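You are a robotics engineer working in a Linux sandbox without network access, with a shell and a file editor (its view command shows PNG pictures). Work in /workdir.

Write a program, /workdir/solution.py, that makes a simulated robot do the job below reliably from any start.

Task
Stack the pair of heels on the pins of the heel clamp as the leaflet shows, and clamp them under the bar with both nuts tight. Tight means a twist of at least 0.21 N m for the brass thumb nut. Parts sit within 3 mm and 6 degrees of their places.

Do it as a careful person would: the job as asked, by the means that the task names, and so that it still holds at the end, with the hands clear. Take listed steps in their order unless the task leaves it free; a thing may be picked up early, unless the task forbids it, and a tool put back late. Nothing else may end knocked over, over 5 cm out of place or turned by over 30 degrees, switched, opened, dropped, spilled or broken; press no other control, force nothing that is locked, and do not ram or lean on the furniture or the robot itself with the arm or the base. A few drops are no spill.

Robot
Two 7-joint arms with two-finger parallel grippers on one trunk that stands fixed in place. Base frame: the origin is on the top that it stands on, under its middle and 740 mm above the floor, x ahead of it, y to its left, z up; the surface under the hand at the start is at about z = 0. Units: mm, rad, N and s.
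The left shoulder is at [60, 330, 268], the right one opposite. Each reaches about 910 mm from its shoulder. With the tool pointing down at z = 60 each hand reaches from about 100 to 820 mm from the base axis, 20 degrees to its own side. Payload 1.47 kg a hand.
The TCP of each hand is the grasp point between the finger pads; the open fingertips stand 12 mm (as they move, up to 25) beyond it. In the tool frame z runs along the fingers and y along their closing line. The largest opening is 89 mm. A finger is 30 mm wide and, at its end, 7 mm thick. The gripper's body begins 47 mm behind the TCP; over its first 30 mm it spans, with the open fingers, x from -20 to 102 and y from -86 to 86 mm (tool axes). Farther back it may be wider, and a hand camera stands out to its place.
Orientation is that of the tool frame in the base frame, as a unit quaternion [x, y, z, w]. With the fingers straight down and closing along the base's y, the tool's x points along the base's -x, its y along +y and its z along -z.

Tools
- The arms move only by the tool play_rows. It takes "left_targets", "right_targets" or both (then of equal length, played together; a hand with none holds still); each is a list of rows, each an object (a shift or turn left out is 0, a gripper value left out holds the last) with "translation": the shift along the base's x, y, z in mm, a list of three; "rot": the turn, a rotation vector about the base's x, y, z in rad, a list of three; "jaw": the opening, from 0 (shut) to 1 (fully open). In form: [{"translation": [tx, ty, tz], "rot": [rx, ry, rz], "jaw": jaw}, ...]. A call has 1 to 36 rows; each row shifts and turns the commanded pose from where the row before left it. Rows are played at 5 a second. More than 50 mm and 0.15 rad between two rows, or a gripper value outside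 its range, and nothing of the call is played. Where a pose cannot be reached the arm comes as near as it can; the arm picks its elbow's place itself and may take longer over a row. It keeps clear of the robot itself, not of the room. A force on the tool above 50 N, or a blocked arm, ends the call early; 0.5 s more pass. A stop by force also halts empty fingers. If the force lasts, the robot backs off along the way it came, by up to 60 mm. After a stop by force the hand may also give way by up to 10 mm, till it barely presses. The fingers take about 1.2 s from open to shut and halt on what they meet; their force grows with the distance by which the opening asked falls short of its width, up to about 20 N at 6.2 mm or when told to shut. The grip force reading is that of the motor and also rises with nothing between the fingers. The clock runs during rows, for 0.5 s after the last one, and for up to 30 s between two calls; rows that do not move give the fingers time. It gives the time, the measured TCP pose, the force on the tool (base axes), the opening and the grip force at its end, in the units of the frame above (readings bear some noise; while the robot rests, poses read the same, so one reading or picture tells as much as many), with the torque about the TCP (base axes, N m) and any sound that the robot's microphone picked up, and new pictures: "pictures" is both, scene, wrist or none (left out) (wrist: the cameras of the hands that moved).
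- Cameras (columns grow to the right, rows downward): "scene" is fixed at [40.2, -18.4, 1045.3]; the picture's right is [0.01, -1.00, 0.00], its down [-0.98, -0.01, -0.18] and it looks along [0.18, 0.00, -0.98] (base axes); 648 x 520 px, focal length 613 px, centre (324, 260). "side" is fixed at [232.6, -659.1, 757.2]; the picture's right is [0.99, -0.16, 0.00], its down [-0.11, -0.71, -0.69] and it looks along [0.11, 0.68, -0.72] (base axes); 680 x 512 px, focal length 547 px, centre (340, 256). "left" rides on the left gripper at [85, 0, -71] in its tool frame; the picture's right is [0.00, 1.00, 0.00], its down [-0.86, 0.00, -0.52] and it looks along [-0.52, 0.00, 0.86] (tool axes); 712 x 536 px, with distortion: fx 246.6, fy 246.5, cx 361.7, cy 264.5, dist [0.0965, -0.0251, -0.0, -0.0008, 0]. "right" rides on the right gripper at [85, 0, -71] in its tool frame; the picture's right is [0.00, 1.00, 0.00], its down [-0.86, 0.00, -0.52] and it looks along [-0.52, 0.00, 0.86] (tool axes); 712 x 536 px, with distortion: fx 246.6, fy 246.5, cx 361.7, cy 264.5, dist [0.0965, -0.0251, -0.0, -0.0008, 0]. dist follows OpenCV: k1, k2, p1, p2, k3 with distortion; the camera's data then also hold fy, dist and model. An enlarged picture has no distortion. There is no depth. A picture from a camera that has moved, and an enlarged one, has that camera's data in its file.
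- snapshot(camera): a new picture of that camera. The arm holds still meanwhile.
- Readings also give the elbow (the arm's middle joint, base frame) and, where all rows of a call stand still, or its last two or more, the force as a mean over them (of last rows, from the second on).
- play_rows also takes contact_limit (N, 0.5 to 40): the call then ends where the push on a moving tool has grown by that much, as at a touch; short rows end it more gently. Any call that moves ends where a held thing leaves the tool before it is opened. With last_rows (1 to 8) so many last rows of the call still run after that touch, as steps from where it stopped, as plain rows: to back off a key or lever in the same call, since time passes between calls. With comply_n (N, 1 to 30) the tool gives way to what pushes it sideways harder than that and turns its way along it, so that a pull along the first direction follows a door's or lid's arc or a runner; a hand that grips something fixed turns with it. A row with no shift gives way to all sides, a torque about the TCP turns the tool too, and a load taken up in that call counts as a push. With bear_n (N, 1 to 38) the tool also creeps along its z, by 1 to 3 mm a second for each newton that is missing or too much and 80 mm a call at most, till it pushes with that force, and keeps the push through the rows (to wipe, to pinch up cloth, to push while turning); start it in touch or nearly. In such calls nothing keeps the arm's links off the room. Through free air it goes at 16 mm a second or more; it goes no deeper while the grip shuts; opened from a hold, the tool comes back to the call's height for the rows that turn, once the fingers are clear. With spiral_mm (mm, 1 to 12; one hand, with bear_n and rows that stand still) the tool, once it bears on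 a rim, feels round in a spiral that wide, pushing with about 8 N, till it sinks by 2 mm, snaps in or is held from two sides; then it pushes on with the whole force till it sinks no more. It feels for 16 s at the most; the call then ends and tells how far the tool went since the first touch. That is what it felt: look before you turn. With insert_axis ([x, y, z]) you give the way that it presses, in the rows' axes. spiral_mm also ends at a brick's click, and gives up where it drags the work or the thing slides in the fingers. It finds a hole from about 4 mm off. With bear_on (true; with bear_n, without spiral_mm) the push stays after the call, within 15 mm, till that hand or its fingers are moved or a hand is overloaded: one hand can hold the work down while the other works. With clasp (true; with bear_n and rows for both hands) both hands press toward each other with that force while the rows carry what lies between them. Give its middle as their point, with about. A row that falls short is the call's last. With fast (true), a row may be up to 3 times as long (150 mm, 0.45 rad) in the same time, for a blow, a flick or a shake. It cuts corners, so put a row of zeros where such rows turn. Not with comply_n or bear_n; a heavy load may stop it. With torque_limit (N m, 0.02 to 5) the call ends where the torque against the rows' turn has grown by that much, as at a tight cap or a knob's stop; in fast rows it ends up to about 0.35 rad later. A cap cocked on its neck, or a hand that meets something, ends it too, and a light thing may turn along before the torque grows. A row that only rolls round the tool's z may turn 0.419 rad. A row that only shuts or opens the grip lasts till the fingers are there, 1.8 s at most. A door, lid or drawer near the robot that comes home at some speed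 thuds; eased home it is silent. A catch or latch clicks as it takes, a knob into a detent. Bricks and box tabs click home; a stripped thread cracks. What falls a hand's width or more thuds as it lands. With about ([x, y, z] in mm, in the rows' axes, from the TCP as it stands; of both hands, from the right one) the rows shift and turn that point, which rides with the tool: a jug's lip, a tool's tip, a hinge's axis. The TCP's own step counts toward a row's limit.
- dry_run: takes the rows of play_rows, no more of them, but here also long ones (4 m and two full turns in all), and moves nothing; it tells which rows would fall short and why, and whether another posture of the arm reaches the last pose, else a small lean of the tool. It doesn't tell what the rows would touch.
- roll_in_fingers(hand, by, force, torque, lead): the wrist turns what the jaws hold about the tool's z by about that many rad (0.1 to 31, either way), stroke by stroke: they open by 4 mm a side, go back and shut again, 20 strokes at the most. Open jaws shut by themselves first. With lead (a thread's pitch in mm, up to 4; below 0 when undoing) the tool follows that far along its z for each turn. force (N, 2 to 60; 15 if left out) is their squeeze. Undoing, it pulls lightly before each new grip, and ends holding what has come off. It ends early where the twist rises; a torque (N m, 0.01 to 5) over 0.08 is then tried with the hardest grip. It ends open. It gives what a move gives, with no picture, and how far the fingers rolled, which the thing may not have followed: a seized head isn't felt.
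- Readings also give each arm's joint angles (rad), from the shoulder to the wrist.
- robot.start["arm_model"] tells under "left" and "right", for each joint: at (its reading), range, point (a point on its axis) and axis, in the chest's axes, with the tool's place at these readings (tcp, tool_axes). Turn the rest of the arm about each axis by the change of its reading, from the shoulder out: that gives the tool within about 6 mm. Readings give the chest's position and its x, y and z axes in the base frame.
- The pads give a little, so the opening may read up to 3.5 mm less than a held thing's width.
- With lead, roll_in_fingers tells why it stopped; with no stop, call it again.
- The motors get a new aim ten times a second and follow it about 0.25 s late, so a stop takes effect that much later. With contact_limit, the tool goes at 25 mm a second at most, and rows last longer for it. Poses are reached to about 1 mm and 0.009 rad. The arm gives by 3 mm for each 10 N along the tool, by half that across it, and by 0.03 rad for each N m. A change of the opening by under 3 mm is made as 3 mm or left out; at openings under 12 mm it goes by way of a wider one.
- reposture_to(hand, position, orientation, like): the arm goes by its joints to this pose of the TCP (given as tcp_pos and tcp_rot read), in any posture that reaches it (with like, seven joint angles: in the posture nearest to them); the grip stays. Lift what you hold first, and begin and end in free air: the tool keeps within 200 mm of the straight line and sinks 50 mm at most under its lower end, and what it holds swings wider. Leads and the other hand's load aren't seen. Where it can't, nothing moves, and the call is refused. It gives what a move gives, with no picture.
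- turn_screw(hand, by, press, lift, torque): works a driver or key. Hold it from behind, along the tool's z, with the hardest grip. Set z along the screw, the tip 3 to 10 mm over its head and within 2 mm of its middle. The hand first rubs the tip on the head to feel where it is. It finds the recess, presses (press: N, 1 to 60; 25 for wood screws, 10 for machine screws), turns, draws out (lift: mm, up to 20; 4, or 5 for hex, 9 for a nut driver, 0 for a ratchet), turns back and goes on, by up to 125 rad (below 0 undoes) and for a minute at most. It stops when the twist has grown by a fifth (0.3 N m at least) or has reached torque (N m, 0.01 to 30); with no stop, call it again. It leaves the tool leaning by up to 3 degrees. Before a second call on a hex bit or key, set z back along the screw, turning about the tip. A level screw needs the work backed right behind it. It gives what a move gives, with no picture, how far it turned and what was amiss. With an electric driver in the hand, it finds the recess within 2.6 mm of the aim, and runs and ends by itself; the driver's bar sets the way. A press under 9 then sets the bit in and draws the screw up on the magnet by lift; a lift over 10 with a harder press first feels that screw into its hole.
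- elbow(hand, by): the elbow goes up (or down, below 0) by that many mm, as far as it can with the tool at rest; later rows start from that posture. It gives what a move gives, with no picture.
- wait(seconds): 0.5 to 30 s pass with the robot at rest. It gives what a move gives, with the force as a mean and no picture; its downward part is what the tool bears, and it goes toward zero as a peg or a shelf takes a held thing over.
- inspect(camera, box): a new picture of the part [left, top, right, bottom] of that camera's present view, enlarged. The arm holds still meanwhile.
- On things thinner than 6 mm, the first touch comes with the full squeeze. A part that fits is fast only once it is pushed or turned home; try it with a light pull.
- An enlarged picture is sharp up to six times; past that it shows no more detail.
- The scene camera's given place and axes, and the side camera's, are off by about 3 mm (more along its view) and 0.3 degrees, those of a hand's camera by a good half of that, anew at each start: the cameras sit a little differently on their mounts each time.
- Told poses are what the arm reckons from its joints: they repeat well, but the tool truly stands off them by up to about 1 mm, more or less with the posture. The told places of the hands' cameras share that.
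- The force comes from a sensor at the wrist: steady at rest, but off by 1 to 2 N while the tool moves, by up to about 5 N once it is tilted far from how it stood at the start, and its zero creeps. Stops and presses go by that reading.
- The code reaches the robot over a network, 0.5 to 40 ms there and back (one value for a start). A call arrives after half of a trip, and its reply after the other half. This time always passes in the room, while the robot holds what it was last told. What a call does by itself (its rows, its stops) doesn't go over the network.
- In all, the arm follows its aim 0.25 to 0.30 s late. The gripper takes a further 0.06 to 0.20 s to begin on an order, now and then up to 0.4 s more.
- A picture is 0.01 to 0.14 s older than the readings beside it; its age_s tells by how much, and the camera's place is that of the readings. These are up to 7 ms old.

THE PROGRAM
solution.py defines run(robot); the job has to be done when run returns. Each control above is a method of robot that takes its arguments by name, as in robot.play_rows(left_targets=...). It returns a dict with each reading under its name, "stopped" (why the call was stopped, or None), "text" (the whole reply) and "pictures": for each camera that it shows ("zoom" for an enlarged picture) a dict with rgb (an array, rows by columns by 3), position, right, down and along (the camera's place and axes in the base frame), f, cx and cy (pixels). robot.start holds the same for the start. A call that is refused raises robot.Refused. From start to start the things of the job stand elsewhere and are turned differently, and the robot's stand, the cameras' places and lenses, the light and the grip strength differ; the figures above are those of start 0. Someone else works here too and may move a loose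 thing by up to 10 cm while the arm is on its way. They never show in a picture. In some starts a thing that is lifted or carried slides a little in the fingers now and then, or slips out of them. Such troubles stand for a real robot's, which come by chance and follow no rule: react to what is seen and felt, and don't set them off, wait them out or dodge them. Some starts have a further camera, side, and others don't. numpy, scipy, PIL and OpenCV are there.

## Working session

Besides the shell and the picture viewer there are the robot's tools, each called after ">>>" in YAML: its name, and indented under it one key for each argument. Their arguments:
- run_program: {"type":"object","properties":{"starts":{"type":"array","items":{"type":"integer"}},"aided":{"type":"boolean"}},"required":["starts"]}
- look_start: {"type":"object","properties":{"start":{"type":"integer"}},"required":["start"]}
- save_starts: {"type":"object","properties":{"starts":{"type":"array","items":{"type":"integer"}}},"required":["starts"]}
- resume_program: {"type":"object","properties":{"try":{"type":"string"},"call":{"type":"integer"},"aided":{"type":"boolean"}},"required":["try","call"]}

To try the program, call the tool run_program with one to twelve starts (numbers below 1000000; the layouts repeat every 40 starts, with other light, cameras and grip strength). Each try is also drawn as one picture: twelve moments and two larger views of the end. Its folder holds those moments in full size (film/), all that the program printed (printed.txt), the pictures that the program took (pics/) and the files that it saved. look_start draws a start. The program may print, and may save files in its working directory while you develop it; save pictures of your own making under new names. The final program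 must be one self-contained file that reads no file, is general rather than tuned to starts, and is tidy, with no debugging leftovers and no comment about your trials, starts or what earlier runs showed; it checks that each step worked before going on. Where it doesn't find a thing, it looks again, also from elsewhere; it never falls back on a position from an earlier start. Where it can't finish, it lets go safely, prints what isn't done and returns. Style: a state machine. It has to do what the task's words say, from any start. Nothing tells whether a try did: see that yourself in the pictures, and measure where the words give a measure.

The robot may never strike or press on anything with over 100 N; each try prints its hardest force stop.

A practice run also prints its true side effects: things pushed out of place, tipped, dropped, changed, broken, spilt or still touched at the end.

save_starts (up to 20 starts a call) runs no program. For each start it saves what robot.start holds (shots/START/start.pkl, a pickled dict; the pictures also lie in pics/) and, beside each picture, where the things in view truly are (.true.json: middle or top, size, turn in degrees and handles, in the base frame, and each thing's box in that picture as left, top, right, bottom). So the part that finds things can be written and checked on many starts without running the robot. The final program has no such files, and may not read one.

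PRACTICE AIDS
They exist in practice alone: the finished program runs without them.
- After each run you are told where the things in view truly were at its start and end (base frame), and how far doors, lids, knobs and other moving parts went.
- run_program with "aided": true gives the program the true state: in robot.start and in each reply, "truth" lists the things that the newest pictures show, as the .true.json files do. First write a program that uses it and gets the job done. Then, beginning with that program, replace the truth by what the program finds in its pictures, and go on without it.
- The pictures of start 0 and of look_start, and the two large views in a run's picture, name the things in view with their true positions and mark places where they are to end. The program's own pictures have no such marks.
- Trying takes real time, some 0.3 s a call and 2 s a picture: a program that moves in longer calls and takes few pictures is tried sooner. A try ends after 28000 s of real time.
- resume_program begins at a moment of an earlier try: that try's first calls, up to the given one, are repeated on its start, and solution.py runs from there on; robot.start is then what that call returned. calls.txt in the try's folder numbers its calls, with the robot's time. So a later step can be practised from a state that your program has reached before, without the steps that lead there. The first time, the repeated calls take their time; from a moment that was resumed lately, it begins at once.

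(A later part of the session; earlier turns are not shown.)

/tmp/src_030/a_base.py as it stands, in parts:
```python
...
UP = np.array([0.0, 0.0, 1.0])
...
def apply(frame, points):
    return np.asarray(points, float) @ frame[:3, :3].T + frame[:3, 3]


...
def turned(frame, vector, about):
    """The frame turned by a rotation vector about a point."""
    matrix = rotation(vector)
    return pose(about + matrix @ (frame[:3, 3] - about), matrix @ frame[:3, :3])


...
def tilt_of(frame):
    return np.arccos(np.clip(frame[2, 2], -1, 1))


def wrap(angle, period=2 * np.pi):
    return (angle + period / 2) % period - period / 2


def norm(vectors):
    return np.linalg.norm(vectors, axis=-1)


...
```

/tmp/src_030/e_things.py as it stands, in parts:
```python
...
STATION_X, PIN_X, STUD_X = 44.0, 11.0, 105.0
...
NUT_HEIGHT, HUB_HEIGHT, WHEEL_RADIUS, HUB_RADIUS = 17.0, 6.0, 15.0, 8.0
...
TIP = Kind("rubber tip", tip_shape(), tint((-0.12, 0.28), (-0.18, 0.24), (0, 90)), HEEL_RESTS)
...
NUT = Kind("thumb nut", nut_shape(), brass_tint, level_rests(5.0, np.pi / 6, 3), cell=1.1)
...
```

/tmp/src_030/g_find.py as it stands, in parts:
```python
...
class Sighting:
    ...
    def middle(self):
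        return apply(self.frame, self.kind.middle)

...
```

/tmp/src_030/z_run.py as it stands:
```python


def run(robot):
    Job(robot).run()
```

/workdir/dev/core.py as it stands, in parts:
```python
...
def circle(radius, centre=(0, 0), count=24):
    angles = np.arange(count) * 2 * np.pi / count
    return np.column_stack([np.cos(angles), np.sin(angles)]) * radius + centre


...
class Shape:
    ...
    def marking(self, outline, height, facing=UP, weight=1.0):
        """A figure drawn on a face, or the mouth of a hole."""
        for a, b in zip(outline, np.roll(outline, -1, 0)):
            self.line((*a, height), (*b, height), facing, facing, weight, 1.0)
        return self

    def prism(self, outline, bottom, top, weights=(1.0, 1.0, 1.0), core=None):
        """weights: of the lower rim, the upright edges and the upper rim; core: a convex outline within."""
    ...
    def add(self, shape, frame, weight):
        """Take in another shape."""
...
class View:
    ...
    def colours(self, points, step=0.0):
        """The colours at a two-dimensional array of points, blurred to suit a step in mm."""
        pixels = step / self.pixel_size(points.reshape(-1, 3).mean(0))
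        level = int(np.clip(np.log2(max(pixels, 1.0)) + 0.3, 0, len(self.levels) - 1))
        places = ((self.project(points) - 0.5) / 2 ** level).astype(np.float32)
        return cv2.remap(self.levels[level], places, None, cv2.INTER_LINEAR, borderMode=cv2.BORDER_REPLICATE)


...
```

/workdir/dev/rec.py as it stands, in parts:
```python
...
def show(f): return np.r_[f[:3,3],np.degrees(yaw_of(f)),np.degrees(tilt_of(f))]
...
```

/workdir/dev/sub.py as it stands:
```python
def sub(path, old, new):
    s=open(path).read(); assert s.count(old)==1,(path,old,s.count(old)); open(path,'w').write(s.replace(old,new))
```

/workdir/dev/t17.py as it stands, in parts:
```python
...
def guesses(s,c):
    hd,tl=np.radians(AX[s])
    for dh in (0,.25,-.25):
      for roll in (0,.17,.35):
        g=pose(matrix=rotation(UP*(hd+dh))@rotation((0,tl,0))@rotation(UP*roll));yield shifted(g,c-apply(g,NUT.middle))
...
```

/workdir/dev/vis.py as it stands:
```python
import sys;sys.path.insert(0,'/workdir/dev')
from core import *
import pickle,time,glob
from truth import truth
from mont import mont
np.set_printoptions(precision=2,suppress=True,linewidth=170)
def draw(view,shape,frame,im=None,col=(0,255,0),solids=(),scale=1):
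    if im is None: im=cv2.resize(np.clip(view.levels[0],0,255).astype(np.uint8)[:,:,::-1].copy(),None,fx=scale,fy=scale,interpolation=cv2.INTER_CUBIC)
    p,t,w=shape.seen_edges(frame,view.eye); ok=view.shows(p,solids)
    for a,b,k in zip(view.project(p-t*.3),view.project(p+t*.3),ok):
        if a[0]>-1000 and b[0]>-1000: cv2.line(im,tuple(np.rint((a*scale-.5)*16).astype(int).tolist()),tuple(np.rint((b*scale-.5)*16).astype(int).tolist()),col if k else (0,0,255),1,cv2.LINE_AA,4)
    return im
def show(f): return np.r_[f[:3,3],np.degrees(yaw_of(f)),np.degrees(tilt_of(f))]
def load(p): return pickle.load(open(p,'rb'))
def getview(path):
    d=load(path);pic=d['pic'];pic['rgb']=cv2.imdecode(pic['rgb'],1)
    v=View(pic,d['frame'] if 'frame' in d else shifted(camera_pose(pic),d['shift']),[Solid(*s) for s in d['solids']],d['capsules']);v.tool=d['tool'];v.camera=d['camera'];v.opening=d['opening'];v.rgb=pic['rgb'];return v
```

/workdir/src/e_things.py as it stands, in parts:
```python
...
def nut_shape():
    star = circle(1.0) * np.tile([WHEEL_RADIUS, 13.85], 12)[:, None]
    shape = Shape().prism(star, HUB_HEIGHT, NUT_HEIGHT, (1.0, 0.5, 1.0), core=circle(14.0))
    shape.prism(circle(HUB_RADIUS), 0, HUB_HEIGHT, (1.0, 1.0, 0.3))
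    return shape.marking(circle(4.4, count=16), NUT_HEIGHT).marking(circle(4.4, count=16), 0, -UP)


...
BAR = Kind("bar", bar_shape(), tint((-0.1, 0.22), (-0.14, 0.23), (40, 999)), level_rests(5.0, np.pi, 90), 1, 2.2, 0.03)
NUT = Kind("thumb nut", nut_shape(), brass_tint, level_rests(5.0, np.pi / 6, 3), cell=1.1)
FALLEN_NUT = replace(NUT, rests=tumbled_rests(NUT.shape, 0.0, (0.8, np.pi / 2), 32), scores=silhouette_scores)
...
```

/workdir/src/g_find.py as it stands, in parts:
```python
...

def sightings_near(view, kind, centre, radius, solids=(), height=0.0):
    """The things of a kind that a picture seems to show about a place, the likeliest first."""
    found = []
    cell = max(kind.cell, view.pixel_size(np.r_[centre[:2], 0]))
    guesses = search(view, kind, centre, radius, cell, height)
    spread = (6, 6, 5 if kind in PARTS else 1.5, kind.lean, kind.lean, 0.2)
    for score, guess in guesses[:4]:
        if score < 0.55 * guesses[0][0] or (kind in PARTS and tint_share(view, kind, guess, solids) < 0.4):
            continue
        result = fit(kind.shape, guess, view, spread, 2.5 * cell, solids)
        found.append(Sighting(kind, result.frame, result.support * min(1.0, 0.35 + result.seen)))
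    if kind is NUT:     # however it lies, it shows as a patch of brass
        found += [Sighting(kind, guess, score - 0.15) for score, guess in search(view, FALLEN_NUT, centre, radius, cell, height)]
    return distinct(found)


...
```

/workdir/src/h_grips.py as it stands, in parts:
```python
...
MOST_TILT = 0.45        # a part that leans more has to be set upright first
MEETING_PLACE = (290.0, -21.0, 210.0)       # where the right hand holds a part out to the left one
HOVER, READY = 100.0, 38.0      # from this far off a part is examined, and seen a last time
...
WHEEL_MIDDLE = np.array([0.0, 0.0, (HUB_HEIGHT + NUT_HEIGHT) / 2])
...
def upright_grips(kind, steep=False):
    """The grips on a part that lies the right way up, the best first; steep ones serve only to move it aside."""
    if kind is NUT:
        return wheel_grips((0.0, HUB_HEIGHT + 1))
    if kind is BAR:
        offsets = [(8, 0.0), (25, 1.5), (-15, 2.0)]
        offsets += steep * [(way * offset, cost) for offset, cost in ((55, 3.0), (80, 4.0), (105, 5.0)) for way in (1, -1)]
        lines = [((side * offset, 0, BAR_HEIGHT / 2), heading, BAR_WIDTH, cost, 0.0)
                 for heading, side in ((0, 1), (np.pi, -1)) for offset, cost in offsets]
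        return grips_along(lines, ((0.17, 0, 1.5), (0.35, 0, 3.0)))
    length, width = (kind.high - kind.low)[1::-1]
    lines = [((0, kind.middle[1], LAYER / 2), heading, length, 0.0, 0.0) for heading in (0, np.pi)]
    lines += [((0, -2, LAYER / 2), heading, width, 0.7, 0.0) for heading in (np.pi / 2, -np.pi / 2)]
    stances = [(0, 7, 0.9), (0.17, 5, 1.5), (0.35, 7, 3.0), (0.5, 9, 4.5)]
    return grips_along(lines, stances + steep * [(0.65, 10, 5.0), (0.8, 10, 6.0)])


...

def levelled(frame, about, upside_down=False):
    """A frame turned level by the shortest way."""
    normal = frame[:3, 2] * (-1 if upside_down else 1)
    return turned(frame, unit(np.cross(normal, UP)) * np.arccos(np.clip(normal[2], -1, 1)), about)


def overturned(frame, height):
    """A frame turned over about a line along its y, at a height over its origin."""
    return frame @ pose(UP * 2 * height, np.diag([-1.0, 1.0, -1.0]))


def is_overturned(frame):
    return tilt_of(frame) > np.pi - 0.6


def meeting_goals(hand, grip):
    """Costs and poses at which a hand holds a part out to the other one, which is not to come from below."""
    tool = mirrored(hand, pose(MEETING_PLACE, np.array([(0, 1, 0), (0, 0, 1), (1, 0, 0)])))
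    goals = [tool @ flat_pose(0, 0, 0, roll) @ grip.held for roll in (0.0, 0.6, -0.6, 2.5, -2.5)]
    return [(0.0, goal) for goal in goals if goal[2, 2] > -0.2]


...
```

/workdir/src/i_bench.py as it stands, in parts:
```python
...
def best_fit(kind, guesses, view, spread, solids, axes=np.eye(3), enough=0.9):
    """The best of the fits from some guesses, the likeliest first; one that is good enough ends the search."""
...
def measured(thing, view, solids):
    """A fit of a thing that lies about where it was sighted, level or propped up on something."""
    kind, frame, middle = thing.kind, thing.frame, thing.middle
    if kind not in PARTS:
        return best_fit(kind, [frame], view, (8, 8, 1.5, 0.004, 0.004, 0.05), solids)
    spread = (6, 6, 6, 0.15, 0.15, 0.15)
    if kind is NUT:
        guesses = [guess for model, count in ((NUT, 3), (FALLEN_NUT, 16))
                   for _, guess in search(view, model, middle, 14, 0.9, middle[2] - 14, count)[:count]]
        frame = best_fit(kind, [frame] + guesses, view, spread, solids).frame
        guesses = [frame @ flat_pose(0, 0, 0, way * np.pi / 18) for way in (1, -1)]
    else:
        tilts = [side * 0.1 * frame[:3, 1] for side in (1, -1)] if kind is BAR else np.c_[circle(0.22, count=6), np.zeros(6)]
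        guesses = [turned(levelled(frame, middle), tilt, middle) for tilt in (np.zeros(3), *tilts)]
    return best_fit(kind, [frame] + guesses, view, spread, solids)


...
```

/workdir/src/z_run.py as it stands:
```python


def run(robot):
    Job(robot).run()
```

```bash
cd /workdir; sed -i 's/^Ks=.*/Ks=[nut2((.5,1,.3),2),nut2((1,1,.3),2),nut2((.4,1.5,.3),2),nut2((.6,1.5,.3),2.5)]/' dev/t47.py; python3 dev/t47.py; cat dev/tn.py; ls dev
```

```text
up 90
   0 true [0.79 0.84 0.87] margin [0.07 0.26 0.47] dxy [0.01 0.11] dz [-0.05  0.01  0.22]
   1 true [0.79 0.84 0.87] margin [0.18 0.36 0.51] dxy [0.01 0.11] dz [-0.05  0.01  0.22]
   2 true [0.79 0.84 0.87] margin [0.05 0.23 0.48] dxy [0.01 0.11] dz [-0.05  0.01  0.22]
   3 true [0.8  0.85 0.89] margin [0.07 0.25 0.53] dxy [0.02 0.11] dz [-0.1   0.02  0.35]
over 5
   0 true [0.68 0.7  0.74] margin [0.15 0.16 0.19] dxy [0.06 0.12] dz [-0.26 -0.09 -0.04]
   1 true [0.66 0.67 0.7 ] margin [0.11 0.13 0.16] dxy [0.04 0.11] dz [-0.22 -0.07 -0.04]
   2 true [0.68 0.7  0.74] margin [0.16 0.17 0.19] dxy [0.07 0.11] dz [-0.27 -0.11 -0.02]
   3 true [0.69 0.71 0.74] margin [0.17 0.18 0.19] dxy [0.08 0.15] dz [-0.37 -0.12 -0.04]
fallen 15
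   0 true [0.68 0.76 0.83] margin [0.14 0.28 0.35] dxy [0.03 0.2 ] dz [-0.19 -0.01  0.2 ]
   1 true [0.68 0.76 0.83] margin [0.23 0.31 0.41] dxy [0.03 0.11] dz [-0.12 -0.02  0.03]
   2 true [0.68 0.75 0.82] margin [0.11 0.26 0.34] dxy [0.03 0.23] dz [-0.21 -0.01  0.25]
   3 true [0.67 0.76 0.83] margin [0.14 0.29 0.39] dxy [0.03 0.22] dz [-0.24 -0.02  0.09]
stud 73
   0 true [0.85 0.87 0.9 ] margin [0.45 0.47 0.52] dxy [0.01 0.06] dz [-0.04 -0.    0.03]
   1 true [0.85 0.87 0.89] margin [0.48 0.5  0.54] dxy [0.01 0.06] dz [-0.03 -0.    0.03]
   2 true [0.85 0.87 0.9 ] margin [0.45 0.48 0.52] dxy [0.01 0.07] dz [-0.04 -0.    0.03]
   3 true [0.86 0.88 0.91] margin [0.5  0.52 0.57] dxy [0.02 0.06] dz [-0.04 -0.    0.04]
from vis import *
import re
def cases(kind):
    for d in sorted(glob.glob('/workdir/runs/022_*')):
        L=open(d+'/log.txt').read();c=np.array(re.search(r'layout.*\[(.*)\]',L).group(1).split(),float)
        for n in re.findall(r'^'+kind+r' (\d+)',L,re.M): yield d.split('start')[1]+':'+n,getview(f'{d}/v{int(n):03d}.pkl'),c
def crop(v,c,f=None,name='',size=200,mm=24):
    H=int(mm/v.pixel_size(c));im=v.rgb[:,:,::-1].copy();x,y=v.project(c).astype(int)
    if f is not None: im=draw(v,NUT.shape,f,im)
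    im=cv2.copyMakeBorder(im,H,H,H,H,0)[max(y,0):y+2*H,max(x,0):x+2*H];im=cv2.resize(im,(size,size),interpolation=cv2.INTER_AREA) if im.size else np.zeros((size,size,3),np.uint8)
    cv2.putText(im,name,(2,14),0,.5,(255,255,0),1);return im
if __name__=='__main__':
    ims=[crop(v,c,None,n,150) for n,v,c in cases('zoom')];print(len(ims));mont(ims,'../view/a.png',11,150,150)
all8.sh
bund.py
col.py
core.py
d2.py
dims.py
fake.py
fing.py
fing2.py
hull.py
ins.py
kin0.py
kin1.py
lib0.py
mont.py
montage.py
nutT.pkl
p1.py
p2.py
p_body.py
p_catch.py
p_flip.py
p_right.py
plan.py
rec.py
resume.py
sf.py
shape1.py
st.py
strokes.py
sub.py
sv.py
t1.py
t10.py
t11.py
t12.py
t13.py
t14.py
t15.py
t16.py
t17.py
t18.py
t19.py
t2.py
t20.py
t21.py
t22.py
t23.py
t24.py
t25.py
t26.py
t27.py
t28.py
t29.py
t3.py
t30.py
t31.py
t32.py
t33.py
t34.py
t4.py
t40.py
t41.py
t42.py
t43.py
t44.py
t45.py
t46.py
t47.py
t5.py
t6.py
t7.py
t8.py
t9.py
tn.py
truth.py
tw.py
v1.py
v2.py
v3.py
v4.py
vis.py
```

```bash
cd /workdir/dev; python3 - <<'EOF'
from sub import sub
H='/workdir/src/h_grips.py';J='/workdir/src/j_job.py';B='/workdir/src/i_bench.py';E='/workdir/src/e_things.py';G='/workdir/src/g_find.py';A='/workdir/src/a_base.py'
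sub(E,'''    shape.prism(circle(HUB_RADIUS), 0, HUB_HEIGHT, (1.0, 1.0, 0.3))
    return shape.marking(circle(4.4, count=16), NUT_HEIGHT).marking(circle(4.4, count=16), 0, -UP)
''','''    shape.prism(circle(HUB_RADIUS), 0, HUB_HEIGHT, (0.6, 1.2, 0.3))
    for height, facing in ((NUT_HEIGHT, UP), (0, -UP)):
        shape.marking(circle(4.4, count=16), height, facing, 2.0)
    return shape
''')
sub(E,'np.pi / 6, 3), cell=1.1)','np.pi / 6, 3), cell=1.1, proof=0.6)')
sub(B,'''for way in (1, -1)]
    else:''','''for way in (1, -1)]
        guesses.append(overturned(frame, WHEEL_MIDDLE[2]))
    else:''')
sub(B,'''        guesses = [turned(levelled(frame, middle), tilt, middle) for tilt in (np.zeros(3), *tilts)]
    return best_fit(kind, [frame] + guesses, view, spread, solids)
''','''        guesses = [turned(levelled(frame, middle, is_overturned(frame)), tilt, middle) for tilt in (np.zeros(3), *tilts)]
    found = best_fit(kind, [frame] + guesses, view, spread, solids)
    if kind is TIP and shows_pin_holes(view, found.frame) != is_overturned(found.frame):
        found.frame = overturned(found.frame, kind.middle[2])
    return found
''')
sub(G,'''def sightings_near(''','''def shows_pin_holes(view, frame):
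    """Whether a rubber tip shows the two dark holes of its lower side, and not its ribs."""
    height = 0.0 if is_overturned(frame) else TIP.high[2]
    rings = np.array([[(x + side * PIN_X, y, height) for side in (1, -1) for x, y in circle(radius)]
                      for radius in (1.2, 2.3, 4.5, 6.0)])
    brightness = view.colours(apply(frame, rings), 0.8).sum(-1) + 6
    return brightness[:2].mean() < 0.72 * brightness[2:].mean()


def sightings_near(''')
s=open(H).read();i=s.index('def levelled(');j=s.index('def meeting_goals');block=s[i:j];open(H,'w').write(s[:i]+s[j:])
sub(A,'def wrap(',block+'def wrap(')
sub(H,'(290.0, -21.0, 210.0)','(290.0, -21.0, 195.0)')
EOF
cd ..; ./build.sh dev/rec.py src/z_run.py; cat > dev/t48.py <<'EOF'
from vis import *
import time
# measured() from a wrong prior
for run in sorted(glob.glob('runs/031_*')+glob.glob('runs/030_*')[2:5]):
    done=set();L=[]
    for name,ns,g,f,s in load(run+'/fits.pkl')[::-1]:
        if name not in('thumb nut','rubber tip') or s<.55 or ns[-1] in done or f[2,3]>42:continue
        done.add(ns[-1]);v=getview(f'{run}/v{ns[-1]:03d}.pkl');K=NUT if 'nut' in name else TIP
        for prior in (f,overturned(f,11.5 if K is NUT else 3.65)):
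            r=measured(Sighting(K,prior,1),v,())
            ok=abs(tilt_of(r.frame)-tilt_of(f))<.15 and norm(r.frame[:3,3]-f[:3,3])<1.5 and r.support>K.proof
            L.append(f'{name[0]}{"O"*int(is_overturned(f))}{r.support:.2f}' if ok else f'BAD({name} v{ns[-1]} {show(f)} -> {show(r.frame)} {r.support:.2f})')
    print(run,*L,flush=True)
EOF
grep -n "def show" dev/vis.py dev/tw.py; python3 dev/t48.py; python3 dev/t45.py | grep -c NONE
```

```text
dev/vis.py:13:def show(f): return np.r_[f[:3,3],np.degrees(yaw_of(f)),np.degrees(tilt_of(f))]
runs/030_start215 t0.82 t0.82 t0.84 t0.84 t0.87 t0.87 t0.85 t0.85 r0.88 r0.88 r0.97 r0.97 r0.97 r0.97 r0.97 r0.97 r0.97 r0.97 r0.90 r0.90 r0.91 r0.90 r0.90 r0.90 t0.89 t0.89 t0.88 t0.88 r0.95 r0.95 r0.94 r0.94
runs/030_start219 t0.90 t0.90 t0.88 t0.88 t0.91 t0.91 t0.83 t0.83 t0.88 t0.89 t0.87 t0.87 t0.86 t0.87 r0.94 r0.94 r0.97 r0.96 r0.97 r0.97 r0.92 r0.92 r0.96 r0.96 r0.97 r0.97 t0.83 t0.83 t0.85 t0.85 r0.97 r0.97 r0.98 r0.98
runs/030_start223 t0.83 t0.83 t0.79 t0.79 t0.96 t0.96 t0.78 t0.78 t0.84 t0.84 t0.79 t0.79 t0.85 t0.85 r0.87 r0.86 r0.93 r0.93 r0.90 r0.90 r0.90 r0.90 r0.95 r0.95 r0.95 r0.95 t0.77 t0.77 t0.94 t0.94 r0.95 r0.95 r0.93 r0.92
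runs/031_start100 t0.89 t0.89 tO0.73 tO0.73 tO0.73 tO0.73 tO0.68 BAD(thumb nut v50 [ 379.74 -109.52   26.54  -47.92  179.89] -> [ 378.47 -111.74    3.78   24.16    1.64] 0.63) tO0.73 tO0.73 tO0.72 tO0.72 t0.89 t0.91 t0.90 t0.90 r0.94 r0.94 rO0.95 rO0.95 rO0.96 rO0.96 rO0.91 rO0.91 rO0.91 rO0.91 rO0.90 rO0.90 r0.93 r0.93 r0.94 r0.94 t0.85 t0.85 t0.96 t0.96 r0.97 r0.97 r0.97 r0.97
runs/031_start83 rO0.95 rO0.95 rO0.97 rO0.97 rO0.97 rO0.97 rO0.93 rO0.93 rO0.91 rO0.91 r0.95 r0.95 r0.96 r0.96 r0.94 r0.94 t0.85 t0.85 t0.92 BAD(thumb nut v13 [ 342.84 -533.5     6.66   -0.04    5.75] -> [ 344.56 -534.91    9.36    0.4     1.01] 0.91) r0.97 r0.96
0
```

```bash
cd /workdir; ls view pics | head -40; ls runs | head -12; ls runs/001*/pics runs/002*/pics 2>/dev/null | head -60
```

```text
pics:

view:
a.png
b.png
c.png
left.png
m0.png
m1.png
m2.png
m3.png
plan.png
right.png
003_start0
004_start0
005_start0
006_start2
007_start20
008_start14
008_start22
008_start29
008_start31
008_start38
008_start9
009_start22
```

```bash
cd /workdir; ls runs/003_start0 runs/003_start0/pics runs/004_start0/pics | head -70; cat runs/003_start0/calls.txt | cut -c1-150 | head -30
```

```text
runs/003_start0:
calls.txt
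cl0.pkl
cl0.png
cl1.pkl
cl1.png
cl2.pkl
cl2.png
cl3.pkl
cl3.png
cl4.pkl
cl4.png
film
film.png
leaf0.pkl
leaf0.png
leaf1.pkl
leaf1.png
leaf2.pkl
leaf2.png
pics
printed.txt
solution.py

runs/003_start0/pics:
000_left.json
000_left.png
000_right.json
000_right.png
000_scene.json
000_scene.png
000_side.json
000_side.png
002_right.json
002_right.png
004_right.json
004_right.png
005_zoom.json
005_zoom.png
007_right.json
007_right.png
008_zoom.json
008_zoom.png
009_zoom.json
009_zoom.png
010_zoom.json
010_zoom.png
011_zoom.json
011_zoom.png

runs/004_start0/pics:
000_left.json
000_left.png
000_right.json
000_right.png
000_scene.json
000_scene.png
000_side.json
000_side.png
003_right.json
003_right.png
004_zoom.json
004_zoom.png
005_right.json
005_right.png
006_zoom.json
006_zoom.png
007_right.json
007_right.png
008_zoom.json
1 1.3 s play_rows
2 1.3 s snapshot
3 2.3 s play_rows
4 2.3 s snapshot
5 2.4 s inspect
6 4.0 s play_rows
7 4.0 s snapshot
8 4.0 s inspect
9 4.1 s inspect
10 4.1 s inspect
11 4.2 s inspect
12 4.3 s dry_run
```

```bash
cd /workdir; python3 -c "
import cv2,numpy as np
cv2.imwrite('view/a.png',np.hstack([cv2.imread(f'runs/003_start0/leaf{i}.png') for i in range(3)]))"
```

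```text
Traceback (most recent call last):
  File "<string>", line 3, in <module>
    cv2.imwrite('view/a.png',np.hstack([cv2.imread(f'runs/003_start0/leaf{i}.png') for i in range(3)]))
                             ~~~~~~~~~^^^^^^^^^^^^^^^^^^^^^^^^^^^^^^^^^^^^^^^^^^^^^^^^^^^^^^^^^^^^^^^^
ValueError: all the input array dimensions except for the concatenation axis must match exactly, but along dimension 0, the array at index 0 has size 536 and the array at index 2 has size 539
```

View /workdir/view/a.png

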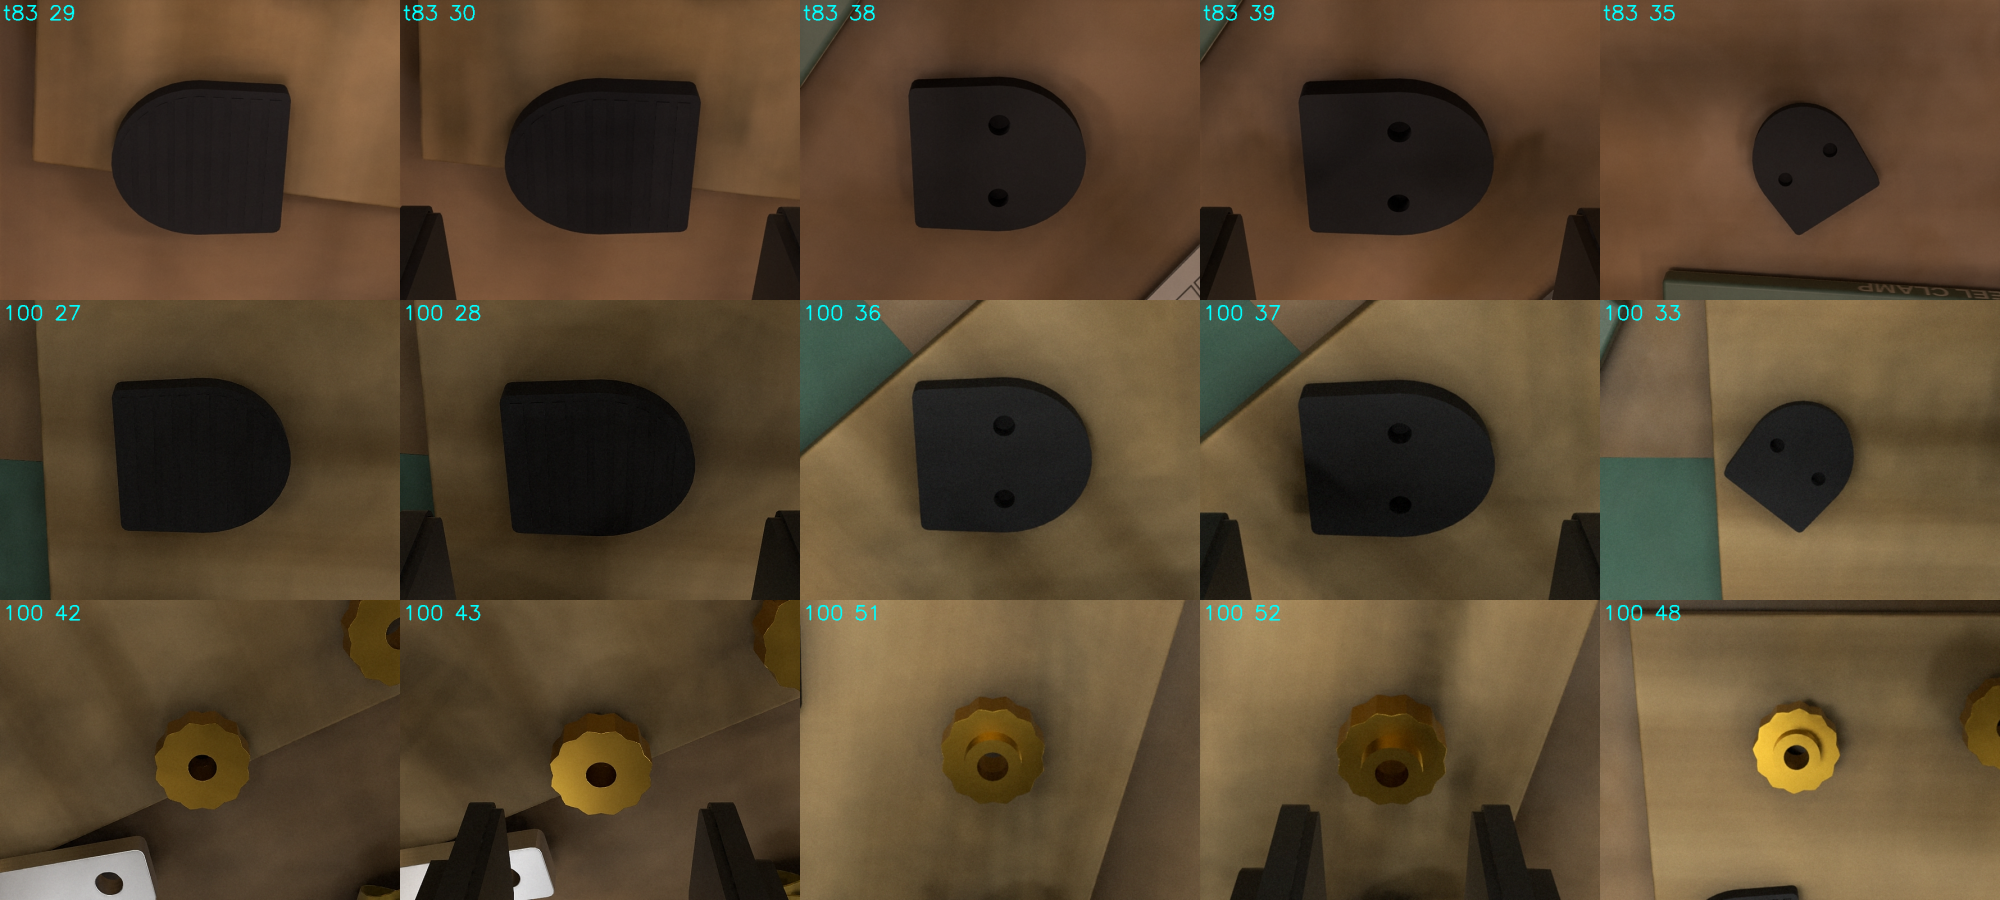

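```bash
cd /workdir && wc -l src/*.py && cat build.sh && ls runs | tail -5 && cat dev/p_flip.py
```

```text
   106 src/a_base.py
    82 src/b_solid.py
   298 src/c_arm.py
   266 src/d_vision.py
   174 src/e_things.py
   206 src/f_arms.py
    68 src/g_find.py
   256 src/h_grips.py
   245 src/i_bench.py
   476 src/j_job.py
     4 src/z_run.py
  2181 total
#!/bin/bash
# usage: build.sh [extra dev file]
cd /workdir; cat src/[a-y]_*.py > dev/core.py
if [ -n "$1" ]; then cat dev/core.py "$@" > solution.py; else cat dev/core.py src/z_run.py > solution.py; fi
030_start225
030_start231
030_start238
031_start100
031_start83


_measured=measured
def measured(thing,view,solids):
    if is_overturned(thing.frame): return best_fit(thing.kind,[thing.frame],view,(6,6,6,.15,.15,.15),solids)
    return _measured(thing,view,solids)
_taking=plan_taking
def _taking2(arms,hand,part):
    giver = OTHER[hand]
    solids = [solid.placed(arms.tool(giver)) for solid in finger_solids(arms.opening(giver))]
    for grip in overturned_grips(part.kind):
        tool = grip.tool(part.frame)
        margin = widest_margin(tool, grip, (14,), solids)
        run = margin and arms.planner(hand).run([tool @ pose(-HOVER * UP), tool])
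        if run:
            return Plan(hand, grip, grip.width + margin, run, grip.cost + run.cost)
def overturn(job,kind):
    global plan_taking
    arms,bench=job.arms,job.bench
    for attempt in range(3):
        plans=[(plan_transfer(arms,p,[g for g in (wheel_grips((7.,)) if kind is NUT else upright_grips(kind)) if g.cost<2],meeting_goals,bench.solids(p)),p) for p in bench.sighted(kind) if tilt_of(p.frame)<.4]
        job.plan,job.part=min([x for x in plans if x[0]],key=lambda x:x[0].cost)
        job.aside=False
        try:
            job.examine();job.grasp();break
        except Setback: arms.rise(job.hand)
    pl=plan_placing(arms,job.hand,kind,job.grip,meeting_goals(job.hand,job.grip),bench.solids(),arms.joints(job.hand))
    arms.go(job.hand,pl.run.first)
    plan_taking=_taking2
    try: job.hand_over()
    finally: plan_taking=_taking
    job.aside=True;job.carry();job.set_down();job.setbacks=0
    P('OVERTURNED',kind.name,show(job.part.frame));job.check()
    for h,heading in ((230.,0.),(300.,1.)):
        hand=bench.overlook(job.part.middle[:2]+(h-230)*np.array([0,1.]),h,heading+np.array([0,.5,-.5]))
        if hand:
            P('FAR',kind.name,arms.look(hand,box_points((*job.part.middle[:2]-150,0),(*job.part.middle[:2]+150,0))).n)
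            bench.measure(hand,job.part)
def back(job):
    job.aside=False;job.plan=job.plan_mounting()
    job.examine();job.grasp();job.carry();job.hand_over();job.see_load()
    job.aside=True;job.carry();job.set_down();job.setbacks=0;job.check()
    P('BACK',job.part.kind.name,show(job.part.frame))
def run(robot):
    job=Job(robot);job.prepare();job.survey()
    for kind in (TIP,NUT):
        try:
            overturn(job,kind);back(job)
        except Exception as e:
            P(_tb.format_exc());print('failed',kind.name,repr(e)[:200])
            if job.grip is not None and job.holds(): return
            job.grip=None;job.arms.loads={}
```

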